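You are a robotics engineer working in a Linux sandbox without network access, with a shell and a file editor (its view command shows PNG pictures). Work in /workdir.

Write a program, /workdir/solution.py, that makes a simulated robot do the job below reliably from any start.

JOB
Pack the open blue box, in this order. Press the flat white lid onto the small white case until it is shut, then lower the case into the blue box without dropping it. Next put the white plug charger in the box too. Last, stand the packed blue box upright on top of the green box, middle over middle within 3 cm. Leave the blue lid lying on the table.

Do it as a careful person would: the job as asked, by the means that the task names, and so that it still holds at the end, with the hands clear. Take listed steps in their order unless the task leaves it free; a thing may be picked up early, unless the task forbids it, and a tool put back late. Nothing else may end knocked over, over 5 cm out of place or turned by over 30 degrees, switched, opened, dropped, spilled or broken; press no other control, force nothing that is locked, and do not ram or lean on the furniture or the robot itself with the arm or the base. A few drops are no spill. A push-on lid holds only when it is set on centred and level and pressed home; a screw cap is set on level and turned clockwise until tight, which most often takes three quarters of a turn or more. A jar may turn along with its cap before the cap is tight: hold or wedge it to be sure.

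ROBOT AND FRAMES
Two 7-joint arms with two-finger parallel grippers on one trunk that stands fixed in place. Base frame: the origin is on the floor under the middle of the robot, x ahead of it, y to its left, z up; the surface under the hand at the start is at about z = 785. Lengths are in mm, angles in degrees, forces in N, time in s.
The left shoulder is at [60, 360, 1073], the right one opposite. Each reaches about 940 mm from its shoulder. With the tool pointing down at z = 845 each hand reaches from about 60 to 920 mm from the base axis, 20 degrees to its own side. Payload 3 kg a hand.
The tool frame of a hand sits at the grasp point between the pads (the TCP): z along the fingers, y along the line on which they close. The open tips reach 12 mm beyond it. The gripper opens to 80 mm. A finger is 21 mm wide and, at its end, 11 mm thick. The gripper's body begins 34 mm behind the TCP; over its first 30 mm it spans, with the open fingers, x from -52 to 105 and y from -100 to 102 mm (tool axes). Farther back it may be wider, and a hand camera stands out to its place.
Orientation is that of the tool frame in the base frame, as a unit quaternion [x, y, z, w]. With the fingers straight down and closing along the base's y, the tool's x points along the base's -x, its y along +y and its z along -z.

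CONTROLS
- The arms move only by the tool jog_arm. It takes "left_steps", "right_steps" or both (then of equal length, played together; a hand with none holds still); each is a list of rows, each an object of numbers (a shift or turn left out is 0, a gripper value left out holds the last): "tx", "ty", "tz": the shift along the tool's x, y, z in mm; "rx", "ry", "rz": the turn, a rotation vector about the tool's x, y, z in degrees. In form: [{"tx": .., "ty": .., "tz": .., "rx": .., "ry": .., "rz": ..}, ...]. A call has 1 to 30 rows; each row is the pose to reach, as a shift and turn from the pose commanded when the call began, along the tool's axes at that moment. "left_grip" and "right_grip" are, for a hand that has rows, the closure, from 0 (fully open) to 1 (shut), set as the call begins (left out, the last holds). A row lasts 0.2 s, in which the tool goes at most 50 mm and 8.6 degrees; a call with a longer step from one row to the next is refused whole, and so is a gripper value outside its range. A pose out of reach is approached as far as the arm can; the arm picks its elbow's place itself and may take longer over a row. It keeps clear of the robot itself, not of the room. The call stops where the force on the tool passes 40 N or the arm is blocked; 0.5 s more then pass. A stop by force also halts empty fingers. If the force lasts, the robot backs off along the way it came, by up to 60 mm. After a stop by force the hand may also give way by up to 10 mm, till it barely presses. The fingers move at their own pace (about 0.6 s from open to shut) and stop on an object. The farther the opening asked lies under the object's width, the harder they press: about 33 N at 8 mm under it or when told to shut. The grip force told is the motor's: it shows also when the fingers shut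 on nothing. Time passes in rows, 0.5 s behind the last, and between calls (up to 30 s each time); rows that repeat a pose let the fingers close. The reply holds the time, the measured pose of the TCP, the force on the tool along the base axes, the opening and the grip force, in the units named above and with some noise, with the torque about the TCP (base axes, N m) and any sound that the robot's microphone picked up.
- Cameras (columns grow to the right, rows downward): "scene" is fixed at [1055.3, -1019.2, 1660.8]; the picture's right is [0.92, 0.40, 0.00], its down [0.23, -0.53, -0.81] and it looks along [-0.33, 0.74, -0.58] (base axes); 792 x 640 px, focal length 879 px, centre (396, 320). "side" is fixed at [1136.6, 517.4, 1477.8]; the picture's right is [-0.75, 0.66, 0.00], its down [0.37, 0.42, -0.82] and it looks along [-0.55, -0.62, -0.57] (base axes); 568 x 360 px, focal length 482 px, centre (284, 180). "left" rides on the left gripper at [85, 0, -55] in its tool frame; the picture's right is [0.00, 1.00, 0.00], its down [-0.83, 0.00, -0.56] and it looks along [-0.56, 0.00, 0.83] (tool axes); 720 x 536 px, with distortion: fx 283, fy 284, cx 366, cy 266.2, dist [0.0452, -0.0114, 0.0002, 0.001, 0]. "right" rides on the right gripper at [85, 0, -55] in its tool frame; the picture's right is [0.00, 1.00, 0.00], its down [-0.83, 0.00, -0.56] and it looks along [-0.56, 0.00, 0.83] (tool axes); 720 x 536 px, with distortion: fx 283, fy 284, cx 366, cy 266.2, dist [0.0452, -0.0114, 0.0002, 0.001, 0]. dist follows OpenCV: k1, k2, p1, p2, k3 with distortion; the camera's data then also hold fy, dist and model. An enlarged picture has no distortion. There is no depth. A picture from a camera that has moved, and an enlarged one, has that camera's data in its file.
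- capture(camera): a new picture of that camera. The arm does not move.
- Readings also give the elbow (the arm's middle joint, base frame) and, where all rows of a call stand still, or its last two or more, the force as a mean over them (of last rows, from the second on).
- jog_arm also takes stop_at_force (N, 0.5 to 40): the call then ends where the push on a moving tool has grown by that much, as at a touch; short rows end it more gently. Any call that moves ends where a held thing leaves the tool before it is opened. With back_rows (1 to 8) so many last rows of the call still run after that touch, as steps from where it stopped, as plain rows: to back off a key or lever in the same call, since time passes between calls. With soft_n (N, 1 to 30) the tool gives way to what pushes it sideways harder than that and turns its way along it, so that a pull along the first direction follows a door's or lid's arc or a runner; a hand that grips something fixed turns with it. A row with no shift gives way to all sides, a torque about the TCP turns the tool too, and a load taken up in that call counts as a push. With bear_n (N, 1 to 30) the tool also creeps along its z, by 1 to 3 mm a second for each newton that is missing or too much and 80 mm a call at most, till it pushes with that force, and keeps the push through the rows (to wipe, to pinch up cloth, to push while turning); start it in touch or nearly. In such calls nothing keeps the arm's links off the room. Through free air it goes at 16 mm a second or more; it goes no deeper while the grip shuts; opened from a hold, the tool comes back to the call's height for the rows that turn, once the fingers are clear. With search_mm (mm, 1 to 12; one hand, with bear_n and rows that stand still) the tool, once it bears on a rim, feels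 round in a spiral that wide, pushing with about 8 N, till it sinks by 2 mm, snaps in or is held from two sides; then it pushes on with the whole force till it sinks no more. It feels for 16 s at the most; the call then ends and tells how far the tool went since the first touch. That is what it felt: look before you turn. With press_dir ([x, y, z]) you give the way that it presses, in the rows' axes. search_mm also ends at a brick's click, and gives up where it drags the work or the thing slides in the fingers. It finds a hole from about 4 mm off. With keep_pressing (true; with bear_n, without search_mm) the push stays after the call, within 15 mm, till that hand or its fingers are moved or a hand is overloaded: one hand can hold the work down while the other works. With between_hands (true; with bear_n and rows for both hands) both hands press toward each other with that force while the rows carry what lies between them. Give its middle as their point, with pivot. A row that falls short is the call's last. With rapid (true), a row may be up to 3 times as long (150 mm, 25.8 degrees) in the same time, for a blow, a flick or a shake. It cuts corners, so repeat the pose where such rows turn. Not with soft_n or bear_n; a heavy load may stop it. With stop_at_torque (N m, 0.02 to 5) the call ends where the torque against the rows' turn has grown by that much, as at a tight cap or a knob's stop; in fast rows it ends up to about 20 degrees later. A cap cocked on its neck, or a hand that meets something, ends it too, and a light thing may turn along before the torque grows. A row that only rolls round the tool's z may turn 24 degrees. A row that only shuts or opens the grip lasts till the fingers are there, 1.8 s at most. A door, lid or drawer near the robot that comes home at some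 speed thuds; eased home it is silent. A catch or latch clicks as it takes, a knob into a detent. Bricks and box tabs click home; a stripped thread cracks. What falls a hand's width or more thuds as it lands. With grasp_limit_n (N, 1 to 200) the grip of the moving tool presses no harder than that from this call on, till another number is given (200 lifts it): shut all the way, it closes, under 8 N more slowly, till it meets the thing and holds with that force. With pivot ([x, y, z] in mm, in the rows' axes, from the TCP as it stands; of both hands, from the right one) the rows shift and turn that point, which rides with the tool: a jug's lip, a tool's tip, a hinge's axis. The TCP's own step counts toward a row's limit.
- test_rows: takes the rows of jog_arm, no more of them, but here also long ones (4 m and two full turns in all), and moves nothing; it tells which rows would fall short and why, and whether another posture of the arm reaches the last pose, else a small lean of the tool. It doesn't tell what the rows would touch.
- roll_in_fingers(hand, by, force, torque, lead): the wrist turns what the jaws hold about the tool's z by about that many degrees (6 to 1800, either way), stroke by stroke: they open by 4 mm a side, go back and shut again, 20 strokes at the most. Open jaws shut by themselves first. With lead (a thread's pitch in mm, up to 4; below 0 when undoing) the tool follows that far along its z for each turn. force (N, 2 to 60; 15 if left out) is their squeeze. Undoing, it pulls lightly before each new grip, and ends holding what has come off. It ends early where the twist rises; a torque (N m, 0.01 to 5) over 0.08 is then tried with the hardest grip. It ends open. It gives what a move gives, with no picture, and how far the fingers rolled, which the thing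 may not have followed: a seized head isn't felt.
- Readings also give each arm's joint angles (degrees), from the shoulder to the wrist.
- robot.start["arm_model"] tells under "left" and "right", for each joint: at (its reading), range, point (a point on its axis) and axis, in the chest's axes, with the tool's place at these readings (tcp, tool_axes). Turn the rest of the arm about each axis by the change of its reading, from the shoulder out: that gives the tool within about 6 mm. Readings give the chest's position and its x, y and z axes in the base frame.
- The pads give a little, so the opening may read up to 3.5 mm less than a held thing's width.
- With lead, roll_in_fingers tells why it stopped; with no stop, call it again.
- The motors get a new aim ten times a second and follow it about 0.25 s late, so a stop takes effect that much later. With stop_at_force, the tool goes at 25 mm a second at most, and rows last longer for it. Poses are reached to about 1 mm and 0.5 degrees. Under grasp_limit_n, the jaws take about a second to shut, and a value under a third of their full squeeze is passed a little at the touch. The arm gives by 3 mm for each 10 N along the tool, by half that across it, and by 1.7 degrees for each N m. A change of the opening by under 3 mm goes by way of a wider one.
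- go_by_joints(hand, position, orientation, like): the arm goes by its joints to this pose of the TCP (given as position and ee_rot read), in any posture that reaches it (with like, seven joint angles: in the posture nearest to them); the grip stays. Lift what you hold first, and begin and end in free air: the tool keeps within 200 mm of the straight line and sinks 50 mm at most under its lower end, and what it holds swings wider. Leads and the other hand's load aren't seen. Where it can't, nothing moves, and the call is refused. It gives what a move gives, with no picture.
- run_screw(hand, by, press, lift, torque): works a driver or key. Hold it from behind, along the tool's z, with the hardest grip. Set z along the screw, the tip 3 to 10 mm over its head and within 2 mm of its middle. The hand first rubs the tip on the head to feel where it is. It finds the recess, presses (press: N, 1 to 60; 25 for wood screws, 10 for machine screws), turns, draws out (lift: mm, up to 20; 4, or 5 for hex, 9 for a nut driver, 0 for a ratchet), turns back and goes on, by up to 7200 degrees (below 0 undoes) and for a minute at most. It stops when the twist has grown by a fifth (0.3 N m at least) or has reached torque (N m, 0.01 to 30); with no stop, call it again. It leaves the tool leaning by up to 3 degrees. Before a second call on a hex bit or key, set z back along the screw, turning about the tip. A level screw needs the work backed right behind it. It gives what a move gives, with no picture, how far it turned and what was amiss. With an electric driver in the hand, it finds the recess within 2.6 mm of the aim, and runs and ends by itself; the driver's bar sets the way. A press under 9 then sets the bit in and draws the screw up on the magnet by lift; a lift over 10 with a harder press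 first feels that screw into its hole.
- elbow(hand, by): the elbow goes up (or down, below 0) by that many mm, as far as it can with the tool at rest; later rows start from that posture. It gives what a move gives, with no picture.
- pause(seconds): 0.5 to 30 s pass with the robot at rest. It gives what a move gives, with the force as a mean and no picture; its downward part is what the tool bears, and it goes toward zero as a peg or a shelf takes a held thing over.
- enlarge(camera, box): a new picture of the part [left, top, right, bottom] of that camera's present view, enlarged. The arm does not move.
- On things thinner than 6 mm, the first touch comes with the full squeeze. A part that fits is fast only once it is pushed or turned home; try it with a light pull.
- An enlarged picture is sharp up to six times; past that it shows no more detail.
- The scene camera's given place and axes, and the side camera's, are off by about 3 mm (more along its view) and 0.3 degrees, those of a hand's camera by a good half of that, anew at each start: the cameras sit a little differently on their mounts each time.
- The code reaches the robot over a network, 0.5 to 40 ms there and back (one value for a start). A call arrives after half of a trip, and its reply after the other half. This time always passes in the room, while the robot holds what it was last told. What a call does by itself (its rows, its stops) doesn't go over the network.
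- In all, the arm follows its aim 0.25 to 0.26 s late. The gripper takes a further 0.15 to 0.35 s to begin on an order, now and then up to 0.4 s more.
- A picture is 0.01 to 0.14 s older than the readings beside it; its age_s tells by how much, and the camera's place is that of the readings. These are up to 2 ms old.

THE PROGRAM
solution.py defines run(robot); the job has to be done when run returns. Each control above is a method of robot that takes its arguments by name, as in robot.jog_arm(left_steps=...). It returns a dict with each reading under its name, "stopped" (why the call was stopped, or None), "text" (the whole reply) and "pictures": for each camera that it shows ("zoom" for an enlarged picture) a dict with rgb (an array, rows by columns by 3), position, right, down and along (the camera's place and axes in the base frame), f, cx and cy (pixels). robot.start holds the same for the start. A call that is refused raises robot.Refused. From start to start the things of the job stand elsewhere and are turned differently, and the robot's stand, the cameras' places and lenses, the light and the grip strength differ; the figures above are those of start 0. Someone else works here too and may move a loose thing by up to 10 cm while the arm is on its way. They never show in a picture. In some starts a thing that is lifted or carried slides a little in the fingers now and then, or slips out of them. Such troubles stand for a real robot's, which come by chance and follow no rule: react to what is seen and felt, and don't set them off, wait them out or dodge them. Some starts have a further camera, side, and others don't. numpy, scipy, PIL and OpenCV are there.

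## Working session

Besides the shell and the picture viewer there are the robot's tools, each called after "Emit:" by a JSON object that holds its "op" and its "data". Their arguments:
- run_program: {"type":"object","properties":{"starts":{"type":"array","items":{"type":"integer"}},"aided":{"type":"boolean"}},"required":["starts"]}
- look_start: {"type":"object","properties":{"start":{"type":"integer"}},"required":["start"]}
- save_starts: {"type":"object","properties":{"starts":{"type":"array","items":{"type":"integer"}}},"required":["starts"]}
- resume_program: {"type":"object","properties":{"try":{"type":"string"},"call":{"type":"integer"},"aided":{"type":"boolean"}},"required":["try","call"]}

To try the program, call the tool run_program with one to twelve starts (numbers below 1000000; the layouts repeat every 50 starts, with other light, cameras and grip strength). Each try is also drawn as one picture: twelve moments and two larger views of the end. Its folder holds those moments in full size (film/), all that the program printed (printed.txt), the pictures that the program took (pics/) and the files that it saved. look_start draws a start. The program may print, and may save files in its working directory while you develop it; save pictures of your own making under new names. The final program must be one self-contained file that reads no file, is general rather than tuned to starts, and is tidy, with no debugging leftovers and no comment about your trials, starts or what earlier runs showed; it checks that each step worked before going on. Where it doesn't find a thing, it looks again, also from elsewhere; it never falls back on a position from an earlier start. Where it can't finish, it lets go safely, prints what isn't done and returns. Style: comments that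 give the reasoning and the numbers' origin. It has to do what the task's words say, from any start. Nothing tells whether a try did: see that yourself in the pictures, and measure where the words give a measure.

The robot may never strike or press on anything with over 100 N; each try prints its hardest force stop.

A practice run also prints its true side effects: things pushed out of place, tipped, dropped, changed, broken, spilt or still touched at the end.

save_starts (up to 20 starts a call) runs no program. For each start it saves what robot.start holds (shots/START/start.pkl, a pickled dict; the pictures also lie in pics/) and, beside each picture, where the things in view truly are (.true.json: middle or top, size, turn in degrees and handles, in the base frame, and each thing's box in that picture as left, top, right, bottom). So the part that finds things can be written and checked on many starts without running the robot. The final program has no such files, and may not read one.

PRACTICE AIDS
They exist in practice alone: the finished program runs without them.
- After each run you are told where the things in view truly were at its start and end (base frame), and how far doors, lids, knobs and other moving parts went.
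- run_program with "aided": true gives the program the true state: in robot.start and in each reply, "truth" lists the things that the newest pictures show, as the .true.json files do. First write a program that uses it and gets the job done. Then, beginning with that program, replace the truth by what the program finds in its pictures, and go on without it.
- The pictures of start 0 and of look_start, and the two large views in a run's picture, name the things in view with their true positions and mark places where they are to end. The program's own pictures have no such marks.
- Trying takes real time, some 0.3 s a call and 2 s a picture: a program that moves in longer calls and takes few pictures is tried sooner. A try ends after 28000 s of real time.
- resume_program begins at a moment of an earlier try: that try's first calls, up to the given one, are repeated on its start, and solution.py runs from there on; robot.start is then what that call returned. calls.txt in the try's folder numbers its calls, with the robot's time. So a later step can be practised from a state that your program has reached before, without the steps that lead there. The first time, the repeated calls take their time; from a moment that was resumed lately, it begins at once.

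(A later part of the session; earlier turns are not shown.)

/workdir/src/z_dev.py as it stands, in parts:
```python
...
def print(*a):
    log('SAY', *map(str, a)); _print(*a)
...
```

Emit:
{"op": "run_program", "data": {"starts": [13,20,5,31,11,27,6,19,7,21,9,32], "aided": true}}

```text
start 13: the program ran to its end; ended at 168 s after 101 calls; force stops 0; side effects: none; picture: runs/034_start13/film.png
truly, at the start (base frame, mm): small case middle [683.0, -108.0, 820.0], turned 97.0 degrees; box middle [541.0, -175.0, 833.0], turned -32.0 degrees; plug charger middle [715.0, -11.0, 797.0], turned -130.0 degrees; box middle [465.0, 228.0, 824.0], turned 82.0 degrees; stop button middle [794.0, 358.0, 884.0], slid to 0.0 (shut 0.0, open 6.0); small case lid middle [820.0, 84.0, 790.0], turned 90.0 degrees; curled paper middle [580.0, -489.0, 803.0]
truly, at the end (base frame, mm): small case middle [472.0, 265.0, 903.0], turned 81.0 degrees; box middle [466.0, 229.0, 912.0], turned -9.0 degrees; plug charger middle [462.0, 199.0, 880.0], turned -99.0 degrees; box middle [465.0, 228.0, 824.0], turned 82.0 degrees; small case lid middle [472.0, 265.0, 938.0], turned 81.0 degrees; box lid middle [320.0, -466.0, 798.0], turned 90.0 degrees; curled paper middle [580.0, -489.0, 803.0]; turntable switch middle [545.0, -765.0, 835.0], turned to -9.0 degrees (shut -9.0, open 9.0)
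truly, parts that move: stop button slides from 0 (shut) to 6 (open) mm: 0 at the start, 0 to 0 on the way, 0 at the end; right table drawer slides from 0 (shut) to 340 (open) mm: 0 at the start, 0 to 0 on the way, 0 at the end; middle table drawer slides from 0 (shut) to 340 (open) mm: 0 at the start, 0 to 0 on the way, 0 at the end; turntable switch turns from -9 (shut) to 9 (open) degrees: -9 at the start, -9 to -9 on the way, -9 at the end
INJECT ('lid', 'to', 'lid') 50
Done.

start 20: the program ran to its end; ended at 187 s after 110 calls; force stops 0; side effects: none; picture: runs/034_start20/film.png
truly, at the start (base frame, mm): small case middle [802.0, -280.0, 820.0], turned -26.0 degrees; box middle [659.0, -324.0, 833.0], turned -94.0 degrees; plug charger middle [873.0, -167.0, 797.0], turned 21.0 degrees; box middle [393.0, -150.0, 824.0], turned 56.0 degrees; curled paper middle [580.0, -489.0, 803.0]; box lid middle [320.0, -509.0, 798.0], turned 90.0 degrees
truly, at the end (base frame, mm): small case middle [375.0, -178.0, 903.0], turned 55.0 degrees; box middle [394.0, -150.0, 912.0], turned -35.0 degrees; plug charger middle [413.0, -124.0, 880.0], turned 55.0 degrees; box middle [393.0, -150.0, 824.0], turned 56.0 degrees; box lid middle [320.0, -509.0, 798.0], turned 90.0 degrees; small case lid middle [375.0, -178.0, 938.0], turned 55.0 degrees; curled paper middle [580.0, -489.0, 803.0]; turntable switch middle [545.0, -765.0, 835.0], turned to -9.0 degrees (shut -9.0, open 9.0)
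truly, parts that move: right table drawer slides from 0 (shut) to 340 (open) mm: 0 at the start, 0 to 0 on the way, 0 at the end; stop button slides from 0 (shut) to 6 (open) mm: 0 at the start, 0 to 0 on the way, 0 at the end; turntable switch turns from -9 (shut) to 9 (open) degrees: -9 at the start, -9 to -9 on the way, -9 at the end; middle table drawer slides from 0 (shut) to 340 (open) mm: 0 at the start, 0 to 0 on the way, 0 at the end
INJECT ('lid', 'to', 'lid') 75
Setback: the lid is not where it was
Done.

start 5: the program ran to its end; ended at 135 s after 82 calls; force stops 0; side effects: none; picture: runs/034_start5/film.png
truly, at the start (base frame, mm): small case middle [769.0, 67.0, 820.0], turned 102.0 degrees; box middle [622.0, -178.0, 833.0], turned 143.0 degrees; plug charger middle [803.0, -91.0, 797.0], turned 172.0 degrees; box middle [430.0, 69.0, 824.0], turned 124.0 degrees; stop button middle [794.0, 358.0, 884.0], slid to 0.0 (shut 0.0, open 6.0); curled paper middle [580.0, -489.0, 803.0]; stop button box middle [827.0, 372.0, 827.0], turned 24.0 degrees; box lid middle [367.0, -350.0, 798.0], turned 90.0 degrees
truly, at the end (base frame, mm): small case middle [408.0, 99.0, 903.0], turned 122.0 degrees; box middle [427.0, 69.0, 912.0], turned -147.0 degrees; plug charger middle [443.0, 44.0, 880.0], turned -57.0 degrees; box middle [430.0, 69.0, 824.0], turned 124.0 degrees; box lid middle [367.0, -350.0, 798.0], turned 90.0 degrees; curled paper middle [580.0, -489.0, 803.0]; small case lid middle [408.0, 99.0, 938.0], turned 123.0 degrees; turntable switch middle [545.0, -765.0, 835.0], turned to -9.0 degrees (shut -9.0, open 9.0)
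truly, parts that move: stop button slides from 0 (shut) to 6 (open) mm: 0 at the start, 0 to 0 on the way, 0 at the end; turntable switch turns from -9 (shut) to 9 (open) degrees: -9 at the start, -9 to -9 on the way, -9 at the end; right table drawer slides from 0 (shut) to 340 (open) mm: 0 at the start, 0 to 0 on the way, 0 at the end; middle table drawer slides from 0 (shut) to 340 (open) mm: 0 at the start, 0 to 0 on the way, 0 at the end
INJECT ('case', 'with', 'lid') 50
Done.

start 31: the program ran to its end; ended at 197 s after 126 calls; force stops 0; side effects: none; picture: runs/034_start31/film.png
truly, at the start (base frame, mm): small case middle [841.0, -110.0, 820.0], turned -104.0 degrees; box middle [595.0, -182.0, 833.0], turned 33.0 degrees; plug charger middle [750.0, -100.0, 797.0], turned 3.0 degrees; box middle [351.0, -13.0, 824.0], turned -95.0 degrees; stop button middle [794.0, 408.0, 884.0], slid to 0.0 (shut 0.0, open 6.0); small case lid middle [820.0, 96.0, 790.0], turned 90.0 degrees; curled paper middle [580.0, -439.0, 803.0]; box lid middle [320.0, -454.0, 798.0], turned 90.0 degrees; stop button box middle [827.0, 422.0, 827.0], turned 24.0 degrees
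truly, at the end (base frame, mm): small case middle [316.0, -13.0, 903.0], turned -2.0 degrees; box middle [351.0, -15.0, 912.0], turned 88.0 degrees; plug charger middle [379.0, -16.0, 880.0], turned -2.0 degrees; box middle [351.0, -13.0, 824.0], turned -95.0 degrees; box lid middle [320.0, -454.0, 798.0], turned 90.0 degrees; curled paper middle [580.0, -439.0, 803.0]; turntable switch middle [545.0, -715.0, 835.0], turned to -9.0 degrees (shut -9.0, open 9.0); turntable platter middle [410.0, -780.0, 837.0], turned to -0.0 degrees (shut 0.0, open 360.0); scan turntable middle [435.0, -780.0, 809.0], turned 90.0 degrees
truly, parts that move: stop button slides from 0 (shut) to 6 (open) mm: 0 at the start, 0 to 0 on the way, 0 at the end; right table drawer slides from 0 (shut) to 340 (open) mm: 0 at the start, 0 to 0 on the way, 0 at the end; turntable switch turns from -9 (shut) to 9 (open) degrees: -9 at the start, -9 to -9 on the way, -9 at the end; turntable platter turns from 0 (shut) to 360 (open) degrees: -0 at the start, -0 to -0 on the way, -0 at the end
INJECT ('case', 'with', 'lid') 75
Setback: the case is not where it was
Done.

start 11: the program ran to its end; ended at 200 s after 109 calls; force stops 0; side effects: none; picture: runs/034_start11/film.png
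truly, at the start (base frame, mm): small case middle [726.0, 344.0, 820.0], turned 65.0 degrees; box middle [599.0, -161.0, 833.0], turned 115.0 degrees; plug charger middle [745.0, 31.0, 797.0], turned -111.0 degrees; box middle [480.0, 156.0, 824.0], turned -78.0 degrees; stop button middle [844.0, 358.0, 884.0], slid to 0.0 (shut 0.0, open 6.0); box lid middle [370.0, -311.0, 798.0], turned 90.0 degrees; stop button box middle [877.0, 373.0, 827.0], turned 24.0 degrees
truly, at the end (base frame, mm): small case middle [515.0, 162.0, 903.0], turned 12.0 degrees; box middle [481.0, 154.0, 912.0], turned 102.0 degrees; plug charger middle [451.0, 150.0, 880.0], turned -168.0 degrees; box middle [480.0, 156.0, 824.0], turned -78.0 degrees; box lid middle [370.0, -311.0, 798.0], turned 90.0 degrees; small case lid middle [515.0, 162.0, 938.0], turned 12.0 degrees; curled paper middle [630.0, -489.0, 803.0]
truly, parts that move: stop button slides from 0 (shut) to 6 (open) mm: 0 at the start, 0 to 0 on the way, 0 at the end; right table drawer slides from 0 (shut) to 340 (open) mm: 0 at the start, 0 to 0 on the way, 0 at the end
INJECT ('shut case', 'to', 'shut case') 75
Setback: the shut case is not where it was
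Done.

start 27: the program ran to its end; ended at 229 s after 132 calls; force stops 0; side effects: none; picture: runs/034_start27/film.png
truly, at the start (base frame, mm): small case middle [747.0, -123.0, 820.0], turned 22.0 degrees; box middle [740.0, -340.0, 833.0], turned -153.0 degrees; plug charger middle [695.0, -19.0, 797.0], turned -74.0 degrees; box middle [568.0, 148.0, 824.0], turned -137.0 degrees; stop button middle [794.0, 308.0, 884.0], slid to 0.0 (shut 0.0, open 6.0); stop button box middle [827.0, 323.0, 827.0], turned 24.0 degrees; box lid middle [360.0, -400.0, 798.0], turned 90.0 degrees; small case lid middle [860.0, 150.0, 790.0], turned 90.0 degrees
truly, at the end (base frame, mm): small case middle [592.0, 123.0, 903.0], turned -47.0 degrees; box middle [569.0, 148.0, 912.0], turned -137.0 degrees; plug charger middle [547.0, 169.0, 880.0], turned -46.0 degrees; box middle [568.0, 148.0, 824.0], turned -137.0 degrees; box lid middle [360.0, -400.0, 798.0], turned 90.0 degrees; curled paper middle [580.0, -539.0, 803.0]
truly, parts that move: stop button slides from 0 (shut) to 6 (open) mm: 0 at the start, 0 to 0 on the way, 0 at the end; right table drawer slides from 0 (shut) to 340 (open) mm: 0 at the start, 0 to 0 on the way, 0 at the end; middle table drawer slides from 0 (shut) to 340 (open) mm: 0 at the start, 0 to 0 on the way, 0 at the end
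INJECT ('shut case', 'to', 'shut case') 25
Setback: the fingers missed the charger
Done.

start 6: the program ran to its end; ended at 193 s after 115 calls; force stops 0; side effects: none; picture: runs/034_start6/film.png
truly, at the start (base frame, mm): small case middle [809.0, -190.0, 820.0], turned -102.0 degrees; box middle [534.0, -309.0, 833.0], turned 100.0 degrees; plug charger middle [728.0, 103.0, 797.0], turned 105.0 degrees; box middle [445.0, 44.0, 824.0], turned 99.0 degrees; stop button middle [794.0, 358.0, 884.0], slid to 0.0 (shut 0.0, open 6.0); curled paper middle [580.0, -489.0, 803.0]; small case lid middle [820.0, 121.0, 790.0], turned 90.0 degrees; stop button box middle [827.0, 372.0, 827.0], turned 24.0 degrees; box lid middle [320.0, -429.0, 798.0], turned 90.0 degrees
truly, at the end (base frame, mm): small case middle [446.0, 18.0, 903.0], turned -85.0 degrees; box middle [442.0, 52.0, 912.0], turned -175.0 degrees; plug charger middle [439.0, 80.0, 880.0], turned 95.0 degrees; box middle [445.0, 44.0, 824.0], turned 99.0 degrees; box lid middle [320.0, -429.0, 798.0], turned 90.0 degrees; curled paper middle [580.0, -489.0, 803.0]; turntable switch middle [545.0, -765.0, 835.0], turned to -9.0 degrees (shut -9.0, open 9.0)
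truly, parts that move: stop button slides from 0 (shut) to 6 (open) mm: 0 at the start, 0 to 0 on the way, 0 at the end; right table drawer slides from 0 (shut) to 340 (open) mm: 0 at the start, 0 to 0 on the way, 0 at the end; middle table drawer slides from 0 (shut) to 340 (open) mm: 0 at the start, 0 to 0 on the way, 0 at the end; turntable switch turns from -9 (shut) to 9 (open) degrees: -9 at the start, -9 to -9 on the way, -9 at the end
INJECT ('box', 'with', 'shut case') 50
Done.

start 19: the program ran to its end; ended at 141 s after 83 calls; force stops 0; side effects: none; picture: runs/034_start19/film.png
truly, at the start (base frame, mm): small case middle [716.0, 110.0, 820.0], turned -151.0 degrees; box middle [564.0, 206.0, 833.0], turned 25.0 degrees; plug charger middle [377.0, -26.0, 797.0], turned -169.0 degrees; box middle [757.0, -223.0, 824.0], turned -3.0 degrees; small case lid middle [430.0, -97.0, 790.0], turned -90.0 degrees; stop button middle [456.0, -408.0, 884.0], slid to 0.0 (shut 0.0, open 6.0); stop button box middle [423.0, -422.0, 827.0], turned -156.0 degrees
truly, at the end (base frame, mm): small case middle [757.0, -260.0, 903.0], turned -91.0 degrees; box middle [758.0, -224.0, 912.0], turned -1.0 degrees; plug charger middle [758.0, -194.0, 880.0], turned -91.0 degrees; box middle [757.0, -223.0, 824.0], turned -3.0 degrees; stop button middle [456.0, -408.0, 884.0], slid to 0.0 (shut 0.0, open 6.0); stop button box middle [423.0, -422.0, 827.0], turned -156.0 degrees; curled paper middle [670.0, 439.0, 803.0]
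truly, parts that move: stop button slides from 0 (shut) to 6 (open) mm: 0 at the start, 0 to 0 on the way, 0 at the end; right table drawer slides from 0 (shut) to 340 (open) mm: 0 at the start, 0 to 0 on the way, 0 at the end; middle table drawer slides from 0 (shut) to 340 (open) mm: 0 at the start, 0 to 0 on the way, 0 at the end
INJECT ('box', 'with', 'shut case') 25
Done.

start 7: the program ran to its end; ended at 156 s after 96 calls; force stops 0; side effects: none; picture: runs/034_start7/film.png
truly, at the start (base frame, mm): small case middle [683.0, 120.0, 820.0], turned -120.0 degrees; box middle [511.0, -215.0, 833.0], turned 43.0 degrees; plug charger middle [746.0, -299.0, 797.0], turned -93.0 degrees; box middle [425.0, 329.0, 824.0], turned -8.0 degrees; curled paper middle [580.0, -439.0, 803.0]; stop button middle [794.0, 408.0, 884.0], slid to 0.0 (shut 0.0, open 6.0); box lid middle [320.0, -385.0, 798.0], turned 90.0 degrees; stop button box middle [827.0, 423.0, 827.0], turned 24.0 degrees
truly, at the end (base frame, mm): small case middle [392.0, 333.0, 903.0], turned 171.0 degrees; box middle [426.0, 328.0, 912.0], turned 81.0 degrees; plug charger middle [454.0, 324.0, 880.0], turned -9.0 degrees; box middle [425.0, 329.0, 824.0], turned -8.0 degrees; small case lid middle [392.0, 333.0, 938.0], turned -9.0 degrees; box lid middle [320.0, -385.0, 798.0], turned 90.0 degrees; curled paper middle [580.0, -439.0, 803.0]; turntable switch middle [546.0, -715.0, 835.0], turned to -9.0 degrees (shut -9.0, open 9.0); turntable platter middle [410.0, -780.0, 837.0], turned to -0.0 degrees (shut 0.0, open 360.0); scan turntable middle [435.0, -780.0, 809.0], turned 90.0 degrees
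truly, parts that move: stop button slides from 0 (shut) to 6 (open) mm: 0 at the start, 0 to 0 on the way, 0 at the end; turntable switch turns from -9 (shut) to 9 (open) degrees: -9 at the start, -9 to -9 on the way, -9 at the end; turntable platter turns from 0 (shut) to 360 (open) degrees: -0 at the start, -0 to -0 on the way, -0 at the end
Setback: the charger is not where it was
INJECT ('box', 'with', 'charger') 75
Done.

start 21: the program ran to its end; ended at 182 s after 112 calls; force stops 0; side effects: none; picture: runs/034_start21/film.png
truly, at the start (base frame, mm): small case middle [697.0, -55.0, 820.0], turned 176.0 degrees; box middle [600.0, -189.0, 833.0], turned -120.0 degrees; plug charger middle [861.0, -159.0, 797.0], turned 29.0 degrees; box middle [314.0, -66.0, 824.0], turned -173.0 degrees; stop button middle [794.0, 308.0, 884.0], slid to 0.0 (shut 0.0, open 6.0); curled paper middle [580.0, -539.0, 803.0]; box lid middle [280.0, -400.0, 798.0], turned 90.0 degrees
truly, at the end (base frame, mm): small case middle [284.0, -68.0, 903.0], turned -174.0 degrees; box middle [319.0, -64.0, 912.0], turned -84.0 degrees; plug charger middle [349.0, -62.0, 880.0], turned -174.0 degrees; box middle [314.0, -66.0, 824.0], turned -173.0 degrees; box lid middle [280.0, -400.0, 798.0], turned 90.0 degrees; curled paper middle [580.0, -539.0, 803.0]
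truly, parts that move: stop button slides from 0 (shut) to 6 (open) mm: 0 at the start, 0 to 0 on the way, 0 at the end; right table drawer slides from 0 (shut) to 340 (open) mm: 0 at the start, 0 to 0 on the way, 0 at the end; middle table drawer slides from 0 (shut) to 340 (open) mm: 0 at the start, 0 to 0 on the way, 0 at the end
INJECT ('box', 'with', 'charger') 100
Setback: the box is not where it was
Done.

start 9: the program ran to its end; ended at 212 s after 117 calls; force stops 0; side effects: none; picture: runs/034_start9/film.png
truly, at the start (base frame, mm): small case middle [636.0, -41.0, 820.0], turned -54.0 degrees; box middle [663.0, -355.0, 833.0], turned 123.0 degrees; plug charger middle [864.0, -159.0, 797.0], turned -64.0 degrees; box middle [536.0, 106.0, 824.0], turned 168.0 degrees; stop button middle [794.0, 308.0, 884.0], slid to 0.0 (shut 0.0, open 6.0); box lid middle [378.0, -400.0, 798.0], turned 90.0 degrees; stop button box middle [827.0, 322.0, 827.0], turned 24.0 degrees; small case lid middle [878.0, 150.0, 790.0], turned 90.0 degrees; curled paper middle [580.0, -539.0, 803.0]
truly, at the end (base frame, mm): small case middle [540.0, 141.0, 903.0], turned -104.0 degrees; box middle [533.0, 107.0, 912.0], turned 167.0 degrees; plug charger middle [526.0, 79.0, 880.0], turned 77.0 degrees; box middle [536.0, 106.0, 824.0], turned 168.0 degrees; box lid middle [378.0, -400.0, 798.0], turned 90.0 degrees; curled paper middle [580.0, -539.0, 803.0]; small case lid middle [540.0, 141.0, 938.0], turned 76.0 degrees
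truly, parts that move: stop button slides from 0 (shut) to 6 (open) mm: 0 at the start, 0 to 0 on the way, 0 at the end; right table drawer slides from 0 (shut) to 340 (open) mm: 0 at the start, 0 to 0 on the way, 0 at the end; middle table drawer slides from 0 (shut) to 340 (open) mm: 0 at the start, 0 to 0 on the way, 0 at the end; turntable switch turns from -9 (shut) to 9 (open) degrees: -9 at the start, -9 to -9 on the way, -9 at the end
INJECT ('box', 'to', 'box') 75
Done.

start 32: the program ran to its end; ended at 139 s after 84 calls; force stops 0; side effects: none; picture: runs/034_start32/film.png
truly, at the start (base frame, mm): small case middle [600.0, -42.0, 820.0], turned -58.0 degrees; box middle [782.0, -149.0, 833.0], turned 107.0 degrees; plug charger middle [849.0, -366.0, 797.0], turned -65.0 degrees; box middle [521.0, 123.0, 824.0], turned -65.0 degrees; stop button middle [794.0, 358.0, 884.0], slid to 0.0 (shut 0.0, open 6.0); curled paper middle [580.0, -489.0, 803.0]; small case lid middle [820.0, 40.0, 790.0], turned 90.0 degrees; stop button box middle [827.0, 372.0, 827.0], turned 24.0 degrees
truly, at the end (base frame, mm): small case middle [491.0, 109.0, 903.0], turned -155.0 degrees; box middle [522.0, 124.0, 912.0], turned 115.0 degrees; plug charger middle [549.0, 137.0, 880.0], turned 24.0 degrees; box middle [521.0, 123.0, 824.0], turned -65.0 degrees; box lid middle [320.0, -510.0, 798.0], turned 90.0 degrees; curled paper middle [580.0, -489.0, 803.0]; small case lid middle [491.0, 109.0, 938.0], turned 25.0 degrees; turntable switch middle [545.0, -765.0, 835.0], turned to -9.0 degrees (shut -9.0, open 9.0)
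truly, parts that move: stop button slides from 0 (shut) to 6 (open) mm: 0 at the start, 0 to 0 on the way, 0 at the end; turntable switch turns from -9 (shut) to 9 (open) degrees: -9 at the start, -9 to -9 on the way, -9 at the end; right table drawer slides from 0 (shut) to 340 (open) mm: 0 at the start, 0 to 0 on the way, 0 at the end; middle table drawer slides from 0 (shut) to 340 (open) mm: 0 at the start, 0 to 0 on the way, 0 at the end
INJECT ('box', 'to', 'box') 100
Done.
```

Emit:
{"op": "run_program", "data": {"starts": [2,4,18,22,25,30,3,29], "aided": true}}

```text
start 2: the program ran to its end; ended at 164 s after 100 calls; force stops 0; side effects: none; picture: runs/035_start2/film.png
truly, at the start (base frame, mm): small case middle [682.0, 26.0, 820.0], turned -119.0 degrees; box middle [795.0, -392.0, 833.0], turned 88.0 degrees; plug charger middle [675.0, -96.0, 797.0], turned -107.0 degrees; box middle [419.0, -183.0, 824.0], turned 5.0 degrees; curled paper middle [580.0, -489.0, 803.0]; box lid middle [320.0, -533.0, 798.0], turned 90.0 degrees
truly, at the end (base frame, mm): small case middle [382.0, -180.0, 903.0], turned -176.0 degrees; box middle [417.0, -176.0, 912.0], turned 94.0 degrees; plug charger middle [448.0, -175.0, 880.0], turned -176.0 degrees; box middle [419.0, -183.0, 824.0], turned 5.0 degrees; box lid middle [320.0, -533.0, 798.0], turned 90.0 degrees; small case lid middle [382.0, -180.0, 938.0], turned 4.0 degrees; curled paper middle [580.0, -489.0, 803.0]; turntable switch middle [545.0, -765.0, 835.0], turned to -9.0 degrees (shut -9.0, open 9.0)
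truly, parts that move: turntable switch turns from -9 (shut) to 9 (open) degrees: -9 at the start, -9 to -9 on the way, -9 at the end; stop button slides from 0 (shut) to 6 (open) mm: 0 at the start, 0 to 0 on the way, 0 at the end; middle table drawer slides from 0 (shut) to 340 (open) mm: 0 at the start, 0 to 0 on the way, 0 at the end
INJECT ('green box', 'with', 'box') 25
Done.

start 4: the program ran to its end; ended at 166 s after 94 calls; force stops 0; side effects: none; picture: runs/035_start4/film.png
truly, at the start (base frame, mm): small case middle [743.0, 255.0, 820.0], turned -44.0 degrees; box middle [619.0, -153.0, 833.0], turned 26.0 degrees; plug charger middle [593.0, -15.0, 797.0], turned -13.0 degrees; box middle [442.0, 180.0, 824.0], turned 161.0 degrees; stop button middle [794.0, 358.0, 884.0], slid to 0.0 (shut 0.0, open 6.0); stop button box middle [827.0, 373.0, 827.0], turned 24.0 degrees
truly, at the end (base frame, mm): small case middle [451.0, 212.0, 903.0], turned -107.0 degrees; box middle [441.0, 178.0, 912.0], turned -17.0 degrees; plug charger middle [433.0, 151.0, 880.0], turned 73.0 degrees; box middle [442.0, 180.0, 824.0], turned 161.0 degrees; box lid middle [320.0, -434.0, 798.0], turned 90.0 degrees; small case lid middle [451.0, 211.0, 938.0], turned 73.0 degrees; curled paper middle [580.0, -489.0, 803.0]; turntable switch middle [546.0, -765.0, 835.0], turned to -9.0 degrees (shut -9.0, open 9.0)
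truly, parts that move: stop button slides from 0 (shut) to 6 (open) mm: 0 at the start, 0 to 0 on the way, 0 at the end; turntable switch turns from -9 (shut) to 9 (open) degrees: -9 at the start, -9 to -9 on the way, -9 at the end; right table drawer slides from 0 (shut) to 340 (open) mm: 0 at the start, 0 to 0 on the way, 0 at the end; middle table drawer slides from 0 (shut) to 340 (open) mm: 0 at the start, 0 to 0 on the way, 0 at the end
INJECT ('green box', 'with', 'box') 75
Done.

start 18: the program ran to its end; ended at 148 s after 84 calls; force stops 0; side effects: none; picture: runs/035_start18/film.png
truly, at the start (base frame, mm): small case middle [795.0, 227.0, 820.0], turned -180.0 degrees; box middle [573.0, -169.0, 833.0], turned 37.0 degrees; plug charger middle [823.0, -174.0, 797.0], turned -119.0 degrees; box middle [495.0, 329.0, 824.0], turned 82.0 degrees; box lid middle [320.0, -393.0, 798.0], turned 90.0 degrees; stop button middle [794.0, 408.0, 884.0], slid to 0.0 (shut 0.0, open 6.0); curled paper middle [580.0, -439.0, 803.0]; stop button box middle [827.0, 422.0, 827.0], turned 24.0 degrees
truly, at the end (base frame, mm): small case middle [461.0, 334.0, 903.0], turned 171.0 degrees; box middle [495.0, 331.0, 912.0], turned 81.0 degrees; plug charger middle [527.0, 326.0, 880.0], turned 171.0 degrees; box middle [495.0, 329.0, 824.0], turned 82.0 degrees; small case lid middle [461.0, 334.0, 938.0], turned -9.0 degrees; box lid middle [320.0, -393.0, 798.0], turned 90.0 degrees; curled paper middle [580.0, -439.0, 803.0]; turntable switch middle [545.0, -715.0, 835.0], turned to -9.0 degrees (shut -9.0, open 9.0); turntable platter middle [410.0, -780.0, 837.0], turned to -0.0 degrees (shut 0.0, open 360.0); scan turntable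 middle [435.0, -780.0, 809.0], turned 90.0 degrees
truly, parts that move: stop button slides from 0 (shut) to 6 (open) mm: 0 at the start, 0 to 0 on the way, 0 at the end; turntable switch turns from -9 (shut) to 9 (open) degrees: -9 at the start, -9 to -9 on the way, -9 at the end; turntable platter turns from 0 (shut) to 360 (open) degrees: -0 at the start, -0 to -0 on the way, -0 at the end; right table drawer slides from 0 (shut) to 340 (open) mm: 0 at the start, 0 to 0 on the way, 0 at the end; middle table drawer slides from 0 (shut) to 340 (open) mm: 0 at the start, 0 to 0 on the way, 0 at the end
INJECT ('green box', 'with', 'box') 100
Done.

start 22: the program ran to its end; ended at 160 s after 94 calls; force stops 0; side effects: none; picture: runs/035_start22/film.png
truly, at the start (base frame, mm): small case middle [774.0, 181.0, 820.0], turned -67.0 degrees; box middle [467.0, -219.0, 833.0], turned 131.0 degrees; plug charger middle [803.0, -223.0, 797.0], turned 154.0 degrees; box middle [387.0, 29.0, 824.0], turned 116.0 degrees; curled paper middle [580.0, -489.0, 803.0]; box lid middle [320.0, -485.0, 798.0], turned 90.0 degrees; stop button middle [794.0, 358.0, 884.0], slid to 0.0 (shut 0.0, open 6.0)
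truly, at the end (base frame, mm): small case middle [407.0, -7.0, 903.0], turned -63.0 degrees; box middle [392.0, 24.0, 912.0], turned -153.0 degrees; plug charger middle [377.0, 51.0, 880.0], turned -63.0 degrees; box middle [387.0, 29.0, 824.0], turned 116.0 degrees; box lid middle [320.0, -485.0, 798.0], turned 90.0 degrees; curled paper middle [580.0, -489.0, 803.0]; turntable switch middle [545.0, -765.0, 835.0], turned to -9.0 degrees (shut -9.0, open 9.0)
truly, parts that move: stop button slides from 0 (shut) to 6 (open) mm: 0 at the start, 0 to 0 on the way, 0 at the end; turntable switch turns from -9 (shut) to 9 (open) degrees: -9 at the start, -9 to -9 on the way, -9 at the end; right table drawer slides from 0 (shut) to 340 (open) mm: 0 at the start, 0 to 0 on the way, 0 at the end; middle table drawer slides from 0 (shut) to 340 (open) mm: 0 at the start, 0 to 0 on the way, 0 at the end
INJECT ('green box', 'with', 'box') 75
Done.

start 25: the program ran to its end; ended at 141 s after 84 calls; force stops 0; side effects: none; picture: runs/035_start25/film.png
truly, at the start (base frame, mm): small case middle [400.0, -167.0, 820.0], turned -36.0 degrees; box middle [632.0, 154.0, 833.0], turned 172.0 degrees; plug charger middle [594.0, -193.0, 797.0], turned -160.0 degrees; box middle [779.0, -467.0, 824.0], turned -62.0 degrees; stop button middle [506.0, -458.0, 884.0], slid to 0.0 (shut 0.0, open 6.0); small case lid middle [442.0, -300.0, 790.0], turned -90.0 degrees; stop button box middle [473.0, -472.0, 827.0], turned -156.0 degrees; curled paper middle [720.0, 389.0, 803.0]; box lid middle [942.0, 250.0, 798.0], turned -90.0 degrees
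truly, at the end (base frame, mm): small case middle [747.0, -480.0, 903.0], turned -155.0 degrees; box middle [777.0, -465.0, 912.0], turned 115.0 degrees; plug charger middle [804.0, -453.0, 880.0], turned -155.0 degrees; box middle [779.0, -467.0, 824.0], turned -62.0 degrees; stop button middle [506.0, -458.0, 884.0], slid to 0.0 (shut 0.0, open 6.0); stop button box middle [473.0, -472.0, 827.0], turned -156.0 degrees; small case lid middle [747.0, -480.0, 938.0], turned -155.0 degrees
truly, parts that move: stop button slides from 0 (shut) to 6 (open) mm: 0 at the start, 0 to 0 on the way, 0 at the end; right table drawer slides from 0 (shut) to 340 (open) mm: 0 at the start, 0 to 0 on the way, 0 at the end
INJECT ('green box', 'with', 'box') 50
Done.

start 30: the program ran to its end; ended at 159 s after 97 calls; force stops 0; side effects: none; picture: runs/035_start30/film.png
truly, at the start (base frame, mm): small case middle [772.0, -326.0, 820.0], turned -34.0 degrees; box middle [537.0, -353.0, 833.0], turned -55.0 degrees; plug charger middle [788.0, -230.0, 797.0], turned 7.0 degrees; box middle [426.0, 139.0, 824.0], turned 74.0 degrees; stop button middle [794.0, 308.0, 884.0], slid to 0.0 (shut 0.0, open 6.0); box lid middle [320.0, -543.0, 798.0], turned 90.0 degrees; curled paper middle [580.0, -539.0, 803.0]; small case lid middle [820.0, 7.0, 790.0], turned 90.0 degrees; stop button box middle [827.0, 323.0, 827.0], turned 24.0 degrees
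truly, at the end (base frame, mm): small case middle [436.0, 180.0, 903.0], turned 74.0 degrees; box middle [426.0, 145.0, 912.0], turned -16.0 degrees; plug charger middle [418.0, 117.0, 880.0], turned 74.0 degrees; box middle [426.0, 139.0, 824.0], turned 74.0 degrees; box lid middle [320.0, -543.0, 798.0], turned 90.0 degrees; small case lid middle [436.0, 180.0, 938.0], turned -106.0 degrees; curled paper middle [580.0, -539.0, 803.0]
truly, parts that move: stop button slides from 0 (shut) to 6 (open) mm: 0 at the start, 0 to 0 on the way, 0 at the end; right table drawer slides from 0 (shut) to 340 (open) mm: 0 at the start, 0 to 0 on the way, 0 at the end; middle table drawer slides from 0 (shut) to 340 (open) mm: 0 at the start, 0 to 0 on the way, 0 at the end; turntable switch turns from -9 (shut) to 9 (open) degrees: -9 at the start, -9 to -9 on the way, -9 at the end
INJECT ('green box', 'with', 'box') 25
Done.

start 3: the program ran to its end; ended at 323 s after 155 calls; force stops 0; side effects: none; picture: runs/035_start3/film.png
truly, at the start (base frame, mm): small case middle [824.0, 215.0, 820.0], turned -16.0 degrees; box middle [889.0, -290.0, 833.0], turned 8.0 degrees; plug charger middle [766.0, 73.0, 797.0], turned -82.0 degrees; box middle [586.0, 131.0, 824.0], turned -75.0 degrees; box lid middle [370.0, -442.0, 798.0], turned 90.0 degrees; stop button middle [844.0, 358.0, 884.0], slid to 0.0 (shut 0.0, open 6.0); curled paper middle [630.0, -489.0, 803.0]
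truly, at the end (base frame, mm): small case middle [576.0, 162.0, 903.0], turned -75.0 degrees; box middle [587.0, 129.0, 912.0], turned 16.0 degrees; plug charger middle [595.0, 101.0, 880.0], turned -74.0 degrees; box middle [586.0, 131.0, 824.0], turned -75.0 degrees; box lid middle [370.0, -442.0, 798.0], turned 90.0 degrees; curled paper middle [630.0, -489.0, 803.0]; small case lid middle [576.0, 162.0, 938.0], turned 105.0 degrees
truly, parts that move: stop button slides from 0 (shut) to 6 (open) mm: 0 at the start, 0 to 0 on the way, 0 at the end; right table drawer slides from 0 (shut) to 340 (open) mm: 0 at the start, 0 to 0 on the way, 0 at the end; middle table drawer slides from 0 (shut) to 340 (open) mm: 0 at the start, 0 to 0 on the way, 0 at the end
INJECT ('case', 'to', 'lid') 100
Setback: the fingers met something on their way to the lid
Done.

start 29: the program ran to its end; ended at 205 s after 124 calls; force stops 0; side effects: none; picture: runs/035_start29/film.png
truly, at the start (base frame, mm): small case middle [844.0, -256.0, 820.0], turned -110.0 degrees; box middle [726.0, -341.0, 833.0], turned -164.0 degrees; plug charger middle [726.0, -56.0, 797.0], turned 168.0 degrees; box middle [524.0, 128.0, 824.0], turned -156.0 degrees; box lid middle [370.0, -514.0, 798.0], turned 90.0 degrees; curled paper middle [630.0, -539.0, 803.0]; stop button middle [844.0, 308.0, 884.0], slid to 0.0 (shut 0.0, open 6.0)
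truly, at the end (base frame, mm): small case middle [510.0, 159.0, 903.0], turned -66.0 degrees; box middle [524.0, 127.0, 912.0], turned -156.0 degrees; plug charger middle [535.0, 100.0, 880.0], turned 114.0 degrees; box middle [524.0, 128.0, 824.0], turned -156.0 degrees; box lid middle [370.0, -514.0, 798.0], turned 90.0 degrees; small case lid middle [510.0, 159.0, 938.0], turned 114.0 degrees; curled paper middle [630.0, -539.0, 803.0]
truly, parts that move: stop button slides from 0 (shut) to 6 (open) mm: 0 at the start, 0 to 0 on the way, 0 at the end; middle table drawer slides from 0 (shut) to 340 (open) mm: 0 at the start, 0 to 0 on the way, 0 at the end
INJECT ('case', 'to', 'lid') 100
Setback: the case is not where it was
Done.
```

```bash
cd /workdir && grep -B16 -A6 "missed the charger" runs/034_start27/log.txt | cut -c1-200; grep -h " both " runs/034_start6/log.txt runs/034_start21/log.txt | cut -c1-200
```

```text
53 110s lowered shut case (754.7 -370.0 864.1 y-63.5 t1) [-0.  -0.5  0.6] True TRUE(755 -371 789 y-63 t0)
   .54 r [ 754.7 -370.   864.1] o50.3 F[ 0.7  0.7 -0.2] n5   {'case': ([756.0, -371.0, 824.0], -63.0, 0), 'blue': ([740.0, -340.0, 833.0], -153.0, 0), ' lid': ([756.0, -371.0, 859.0], -63.0, 0)}
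   .55 r [ 754.  -371.   923.4] o50.3 F[0.9 0.  0.4] n2   {'case': ([756.0, -371.0, 824.0], -63.0, 0), 'blue': ([740.0, -340.0, 833.0], -153.0, 0), ' lid': ([756.0, -371.0, 859.0], -63.0, 0)}
   .56 r [ 759.5 -379.2  977. ] o50.3 F[-0.5 -0.2 -0.1] n2   {}
57 114s measure box right (740.4 -340.2 785.0 y-243.4 t0) True 1.00 -2.39 TRUE(740 -340 785 y-63 t0)
58 114s in box shut case (754.6 -370.3 789.0 y-243.2 t0) 0.97 TRUE(756 -371 789 y-63 t0)
   .59 r [ 759.4 -379.3  976.8] o58.3 F[-0.9  0.6  0. ] n5   {}
   .60 r [697.9 -43.5 923.7] o58.3 F[-0.3 -0.8  0.4] n20   {}
   .61 r [690.4  -9.8 919.8] o58.3 F[-0.1  0.1 -0.1] n2   {}
   .62 r [690.1 -10.3 863.3] o58.3 F[ 0.   0.4 -0.1] n4   {'rger': ([695.0, -19.0, 797.0], -74.0, 0)}
63 124s measure charger right (693.2 -9.4 785.0 y-74.6 t0) True 0.95 -1.55 TRUE(693 -10 785 y-74 t0)
   .64 r [693.9  -9.5 843.3] o58.3 F[1.  0.2 0.7] n1   {'rger': ([749.0, 8.0, 797.0], -73.0, 0)}
   .65 r [692.9  -9.1 803.1] o58.3 F[0.  0.5 0.1] n3   {'rger': ([773.0, 20.0, 797.0], -73.0, 0)}
   .66 r [693.2  -9.7 802.6] o0.1 F[-0.4 -0.3  0.7] n5   {'rger': ([773.0, 20.0, 797.0], -73.0, 0)}
   .67 r [693.2  -9.7 802.6] o58.3 F[0.4 0.9 0.9] n5   {'rger': ([773.0, 20.0, 797.0], -73.0, 0)}
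   .68 r [693.9  -9.1 831.9] o58.3 F[ 0.  -0.2 -0.6] n2   {'rger': ([773.0, 20.0, 797.0], -73.0, 0)}
68 132s SAY Setback: the fingers missed the charger 
   .69 r [ 693.9   -9.8 1064.6] o58.3 F[-0.2 -0.1 -1.6] n6   {}
75 137s identified charger (773.7 30.0 785.0 y-252.0 t0) (774.9 32.3 785.0 y-72.5 t0) 0.99 TRUE(770 29 785 y-73 t0)
75 137s survey missing [] [('green box', 1.69), ('box', 1.37), ('charger', 1.25)] 
   .76 r [ 379.8 -479.8 1119.6] o28.4 F[-0.3 -0.1  0.5] n5   {}
   .77 r [ 794.2 -311.6  924.4] o28.4 F[ 0.  -0.2 -0.9] n11   {'blue': ([740.0, -340.0, 833.0], -153.0, 0), ' lid': ([756.0, -371.0, 859.0], -63.0, 0)}
78 153s measure box right (740.5 -339.2 785.0 y-243.1 t0) True 0.94 -1.55 TRUE(740 -340 785 y-63 t0)
105 183s both box (440.4 49.2 888.1 y-260.2 t0) guess (442.3 47.3 888.1 y-263.2 t0) 0.88 TRUE(441 53 889 y-83 t0)
105 183s both green box (440.9 47.7 785.0 y-171.8 t0) 1.02 TRUE(445 44 785 y99 t0)
115 193s both box (439.2 51.2 864.0 y-265.8 t0) guess (442.1 49.3 864.0 y-262.1 t0) 1.72 TRUE(442 52 864 y-85 t0)
115 193s both green box (442.9 41.6 785.0 y-171.0 t0) 1.17 TRUE(445 44 785 y99 t0)
102 171s both box (313.8 -59.7 889.7 y-170.8 t0) guess (313.8 -61.6 889.7 y-172.3 t0) 0.86 TRUE(317 -61 889 y8 t0)
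102 171s both green box (311.8 -61.5 785.0 y7.5 t0) 1.01 TRUE(314 -66 785 y-173 t0)
112 182s both box (316.3 -62.5 864.0 y-171.9 t0) guess (315.3 -62.5 864.0 y-172.7 t0) 1.23 TRUE(319 -64 864 y6 t0)
112 182s both green box (311.8 -62.5 785.0 y7.5 t0) 1.03 TRUE(314 -66 785 y-173 t0)
```

```bash
cd /workdir && cat src/[a-y]_*.py > /tmp/final.py && awk 'length>104{print FILENAME":"FNR": "length": "$0}' src/[a-y]_*.py; python3 - <<'EOF'
import ast,collections
src=open('/tmp/final.py').read(); t=ast.parse(src)
uses=collections.Counter()
for n in ast.walk(t):
    if isinstance(n,ast.Name) and isinstance(n.ctx,ast.Load): uses[n.id]+=1
    if isinstance(n,ast.Attribute) and isinstance(n.ctx,ast.Load): uses[n.attr]+=1
for n in ast.walk(t):
    if isinstance(n,(ast.FunctionDef,ast.ClassDef)) and not uses[n.name] and not n.name.startswith('__'): print('unused def',n.name)
    if isinstance(n,ast.Name) and isinstance(n.ctx,ast.Store) and not uses[n.id] and n.id!='_': print('unused name',n.id,n.lineno)
    if isinstance(n,ast.Attribute) and isinstance(n.ctx,ast.Store) and not uses[n.attr]: print('unused attr',n.attr)
    if isinstance(n,ast.FunctionDef):
        loads={x.id for x in ast.walk(n) if isinstance(x,ast.Name) and isinstance(x.ctx,ast.Load)}
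        for x in ast.walk(n):
            if isinstance(x,ast.Name) and isinstance(x.ctx,ast.Store) and x.id not in loads and x.id!='_': print('unused local',n.name,x.id)
        for a in n.args.args:
            if a.arg not in loads and a.arg!='self': print('unused arg',n.name,a.arg)
print(len(src.splitlines()))
EOF
python3 --version
```

```text
src/b_arm.py:49: 107:         self.elbow, self.joints = (np.array(reply[self.hand + key]) for key in ("_elbow", "_joint angles"))
src/b_arm.py:74: 111:         fold = np.degrees(np.arccos(np.minimum((stretch ** 2 + 393 ** 2 - 327 ** 2) / (2 * 393 * stretch), 1)))
src/b_arm.py:114: 105:                      np.append(step[:3, 3], turn_between(np.eye(4), step)).tolist())) for step in steps]}
src/b_arm.py:196: 112:         self.follow(self.path(self.aim, moved(self.aim, *shift), 5), bear_n=6, press_dir=list(-self.aim[2, :3]))
src/c_view.py:114: 106:                 "wood": lambda: ramp(b, 0.18, 0.06) * ramp(abs(a), 0.2, 0.12) * (1 - self.share("brown")),
src/c_view.py:247: 105:     own, light = (map_coordinates(image, lines, order=1) for image in (view.share(colour), view.lighter))
src/d_find.py:33: 105:                 if match(kind, pose, view)[0] > 0.55 and all(apart(pose, other) > 12 for other in found):
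src/e_plan.py:126: 107:             tool = frame((along * flat, side * (34 - across / 2), 0), pitch=lean, roll=-side * roll) @ DOWN
src/e_plan.py:148: 116:         found.append(Grasp(abs(lean) + abs(roll), moved(tool, *((0, 0, KINDS[name].size[2] + 4.5) - lowest)), 0, 0))
src/e_plan.py:202: 105:             more, place = best_place(name, arm, grasp, things[name] @ grasp.tool, options(grasp), things)
src/e_plan.py:270: 108:         if helper not in (name, BASES.get(name)) and difficulty(name, without(things, helper), arms) >= now:
src/f_look.py:25: 105:         self.things = shifted(without(self.things, *FORMS) if name in FORMS else self.things, name, pose)
src/f_look.py:35: 114:         place = self.mounts[camera].carried(self.arms[camera].pose) if camera in self.arms else self.views[camera]
src/f_look.py:123: 106:             if edges > max(better, PLAIN if name in FALLS else SURE) and match(name, pose, view)[1] > 0.5:
src/f_look.py:139: 109:             if any(self.search(form, without(self.things, *gone, *forms), alike - {form}) for form in forms):
src/f_look.py:148: 109:             self.put("button box", fit("button box", self.things["button"], list(self.views.values()), True))
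src/g_job.py:10: 113: SEATINGS = 1.5 * np.array([(0, 0), (0, 0), (1, 0), (-1, 0), (0, 1), (0, -1), (1, 1), (-1, -1), (1, -1), (-1, 1)])
src/g_job.py:30: 109:         cased = "shut case" in packed and (self.lowered or not job_move("shut case", self.things, self.arms))
src/g_job.py:169: 114:                    for cost, x, y in free_spots(name, self.things, self.arms, views) for yaw in range(0, 360, 30)]
src/g_job.py:191: 110:         arm, tool = min(ways, key=lambda way: angle(way[0].pose, way[1]) + 10 * max(0, -way[0].slack(way[1])))
src/g_job.py:206: 106:             self.travel(arm, moved(tool, *(15 * back), 55))   # from here the lid hides little of the case
src/g_job.py:238: 108:         self.travel(arm, moved(tool, *(apply(box, (0, 0, KINDS["box"].size[2] - 25)) + back - tool[:3, 3])))
src/g_job.py:301: 111:         for (x, y, yaw), arm in itertools.product(((720, 150, 0), (420, 150, 0), (650, 300, -100)), self.arms):
1482
Python 3.13.15
```

```bash
cd /workdir && awk 'length>100 && length<=104{print FILENAME":"FNR": "length": "$0}' src/[a-y]_*.py | cut -c5-; cat t_plan.py | head -60
```

```text
a_geom.py:100: 102: LID = stack((54.2, 37.9, 10, 0), (55.8, 39.5, 10.7, 1), (55.8, 39.5, 10.7, 8.3), (53, 36.7, 9.3, 9.7))
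a_geom.py:102: 101: LID_SEAT, LID_HOME = 66.5, 65.0                # the lid's foot over the case's: set on, pressed home
a_geom.py:121: 103:     "button": Kind("red", stack((36, 36, 18, 92), (36, 36, 18, 99), (20, 20, 10, 105)), (44, 44, 105)),
a_geom.py:124: 103: # Should the shut case fall over: how it then lies, with x from its foot to its lid, which props it up.
b_arm.py:19: 102:                       grid((-33, 33), np.linspace(-102, 102, 21), (-50, -75, -100)),      # its flanks
b_arm.py:20: 103:                       grid((-52, -42), (-25, -12, 0, 12, 25), (-42, -70)),      # the block on one side
b_arm.py:21: 102:                       grid(np.linspace(58, 106, 6), (-22, -11, 0, 11, 22), (-45, -70))])      # camera
b_arm.py:121: 103:         if reply["stopped"] or np.linalg.norm(miss[:3]) > 6:   # the command then goes back to the hand
b_arm.py:151: 101:         self.follow(self.path(self.aim, moved(self.aim, z=max(TABLE + 280 - self.aim[2, 3], 0)), 45))
b_arm.py:204: 102:         joints = [self.shoulder, self.elbow, self.wrist(self.pose)[0], apply(self.pose, (0, 0, -150))]
c_view.py:66: 101:             rgb, self.open = (cv2.undistort(a, lens, np.asarray(picture["dist"], float), None, ideal)
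c_view.py:198: 101:     rough = max((climb(score, (0, 0, yaw), steps, 1) for yaw in range(0, 180 if any_yaw else 1, 45)),
c_view.py:263: 103:     scale, change = unit * view.f / view.depth(guess[:3, 3]), np.zeros(len(play))  # pixels to the unit
e_plan.py:7: 101: Move = namedtuple("Move", "cost name arm grasp place")        # place: the tool's pose at the release
e_plan.py:8: 101: BASES = {"lid": "case", "shut case": "box", "charger": "box", "box": "green box"}   # what goes where
e_plan.py:76: 103:     cost = tightness(min(arm.slack(tool), arm.slack(moved(tool, z=TABLE + 200 - tool[2, 3])) + 10), 24)
e_plan.py:105: 104:     if name in FALLS:      # by the lid, best with half of the lean before it is stood up and half after
e_plan.py:119: 101:         # With more lean the lid shows against the grey floor, and the charger stays high in the box.
e_plan.py:123: 104:             styles = grid(range(-55, 56, 5), (-1, 0, 1), (-1, 0, 1), (0,) if name == "lid" else (0, 10))
e_plan.py:125: 103:             flat = (width if yaw % 180 else length - 2 * KINDS[name].ahead) / 2 - 13      # of its face
e_plan.py:136: 103:         found += [way._replace(cost=30, opening=way.width + RELEASE) for way in found if way.cost == 0]
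e_plan.py:159: 102:             yield cost + min(apart(arm.pose, tool), 100) / 15 + angle(arm.pose, tool) / 20, arm, grasp
e_plan.py:177: 101:         goals = [(0, frame((x, 0, z), yaw)) for x in (-40, -30, -20, 20, 30, 40) for yaw in (0, 180)]
e_plan.py:191: 104:             cost += tightness(clearance(apply(goal, foot_points(name)), without(others, *carriers)), 12)
e_plan.py:215: 102:     """A move that draws a flat thing 50 mm nearer, where the fingers cannot get round it; or None."""
e_plan.py:225: 101:     half a remedy shows as a gain: a grasp, a way to put the thing down, a hold on it or its base."""
e_plan.py:276: 101:             cost = difficulty(name, shifted(things, helper, move.place @ inv(move.grasp.tool)), arms)
f_look.py:13: 102:         self.too_high = dict.fromkeys(self.arms, 0.0)         # by how much that camera sees things so
f_look.py:14: 102:         self.doubted = set()                   # things that a close look has not found in their place
f_look.py:34: 101:         """An enlarged picture of a thing, with so much round it that it may be well off the pose."""
f_look.py:44: 101:         if name == "shut case" and name in contents(self.things):     # there only its lid shows well
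f_look.py:54: 102:         if name != "box":      # its height is known better than it is seen: the error is the camera's
f_look.py:64: 102:         guesses = [guess] + [nudged(guess, sign * play[way]) for way in (2, 4, 0) for sign in (1, -1)]
f_look.py:67: 104:             arm.grasp = arm.grasp._replace(tool=inv(moved(pose, z=-self.too_high[arm.hand])) @ arm.pose)
f_look.py:71: 101:         """About where a white thing lies in the box, seen from above; None if it is not in there."""
f_look.py:73: 103:         others = [cover(other, self.things[other]) for other in contents(self.things) if other != name]
f_look.py:92: 101:         """Seeks a thing in the newest pictures, on the table or on another thing; tells if found."""
f_look.py:116: 104:         for camera in sorted(self.views, key=lambda c: -np.prod(match(name, guess, self.views[c])))[:2]:
g_job.py:9: 101: # Where the lid is tried: twice as measured, then round about, along the camera's view and across it.
g_job.py:26: 104:         box, green, packed = self.things.get("box"), self.things.get("green box"), contents(self.things)
g_job.py:36: 102:         names = ["green box", "box"] + (["shut case"] if self.shut else ["case", "lid"]) + ["charger"]
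g_job.py:48: 102:                 points = np.vstack([points, apply(pose @ inv(arm.grasp.tool), foot_points(arm.load))])
g_job.py:77: 101:         halves = (0,) if name in FALLS else (0, 180)          # the other things grip alike both ways
g_job.py:106: 102:         """Draws a flat thing along under the fingertips, which hold it better than the table does."""
g_job.py:126: 103:             move = direct or helping_move(name, self.things, self.arms, list(self.eyes.views.values()))
g_job.py:181: 103:         """The load counts as another thing from now on; change leads from its old frame to the new."""
g_job.py:221: 102:         """Presses the lid till it snaps, at 10 to 15 N; if no snap is heard, tries it with a pull."""
g_job.py:258: 101:         """Both boxes are measured by the same cameras, before and after the blue one is set down."""
g_job.py:261: 103:         box = self.both_boxes(arm.held(), [camera for camera in self.eyes.views if camera != arm.hand])
g_job.py:308: 101:         self.eyes.doubted.clear()              # if it shows nowhere else, it gets another close look
import sys,time,pickle,os
exec(''.join(open('src/'+f).read() for f in ('a_geom.py','b_arm.py','c_view.py','d_find.py','e_plan.py')))
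from dv import start
cv2.setNumThreads(1)
np.set_printoptions(precision=0,suppress=True,linewidth=170)
def tpose(t,kind):
    x,y,_=t['centre']; yaw=t.get('yaw',0)
    if kind=='charger': x-=9*np.cos(np.radians(yaw)); y-=9*np.sin(np.radians(yaw))
    if kind in('box','box lid'): yaw+=90
    if kind=='button box': x-=14*np.cos(np.radians(yaw)); y-=14*np.sin(np.radians(yaw))
    return frame((x,y,TABLE),yaw)
NAMES={'lid':'small case lid','case':'small case','charger':'plug charger','box':'blue','green box':'green','box lid':'box lid','button':'stop button','button box':'stop button box'}
def layout(s):
    f=f'/tmp/lay{s}.pkl'
    st,th=start(s)
    if os.path.exists(f): return st,pickle.load(open(f,'rb'))
    T={k:tpose(th[n],k) for k,n in NAMES.items() if n in th}
    V=[View(p) for p in st['pictures'].values()]
    for k in ('lid','button'):
        if k not in T: T[k]=candidates(k,V)[0]
    b=fit('button box',T['button'],V,True)
    if 'button box' in T: d=inv(T['button box'])@b; print('   button box error',d[:3,3],wrap(heading(d[:,0]),180).round(),(inv(T['button box'])@T['button'])[:3,3])
    else: T['button box']=b
    pickle.dump(T,open(f,'wb')); return st,T
class R: pass
def say(m):
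    if not m: return 'NONE'
    g=m.grasp.tool; return '%s%.0f/%.0f/%.0f%s'%(m.arm.hand[0],m.cost,np.degrees(np.arccos(min(1,-g[2,2]))),m.grasp.width,('s' if abs(g[:3,3]@g[:3,1])>5 and m.name!='box' else '')+('r' if abs(g[2,1])>.1 else ''))
if __name__=='__main__':
  seed=int(sys.argv[3]) if len(sys.argv)>3 else 0
  for s in range(int(sys.argv[1]),int(sys.argv[2])):
    st,T=layout(s); r=R(); r.start=st; arms=[Arm(r,h) for h in('left','right')]; t0=time.time(); line=''
    V=[View(p) for p in st['pictures'].values()]
    if seed:
        rng=np.random.default_rng(seed*100+s)
        for k in rng.choice(['lid','case','charger','box'],2,replace=False):
            for _ in range(50):
                a=rng.uniform(0,6.3); d=rng.uniform(40,100); p=moved(T[k],d*np.cos(a),d*np.sin(a),0,rng.uniform(-25,25) if k=='lid' else rng.uniform(0,360))
                if p[0,3]<890 and clearance(apply(p,foot_points(k)),without(T,k))>25 and min(np.hypot(*(a.shoulder[:2]-p[:2,3])) for a in arms)<880: T[k]=p; break
    for v in V:   # offline: the places that things have left count as bare
        w=v.share('wood')
        for k,p in layout(s)[1].items():
            if k in('lid','case','charger','box'): v.fill(w,apply(p,KINDS[k].outline*1.1),1)
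    for name in ('lid','shut case','charger','box'):
        line+=' | '
        for i in range(5):
            m=job_move(name,T,arms)
            if m: break
            h=helping_move(name,T,arms,V)
            if not h: break
            g=h.place@inv(h.grasp.tool); line+='[%s %s d%.0f] '%(h.name.upper(),say(h),apart(g,T[h.name])); T=shifted(T,h.name,g)
        line+=say(m)+('' if m else ' !!!%d'%difficulty(name,T,arms))
        if name=='lid': T.pop('lid'); T['shut case']=T.pop('case')
        elif name=='shut case': T[name]=m.place@inv(m.grasp.tool) if m else T['box']@frame((35,0,4))
        elif name=='charger': T.pop(name)
    print(s,'%.0fs'%(time.time()-t0),line,flush=True)
```

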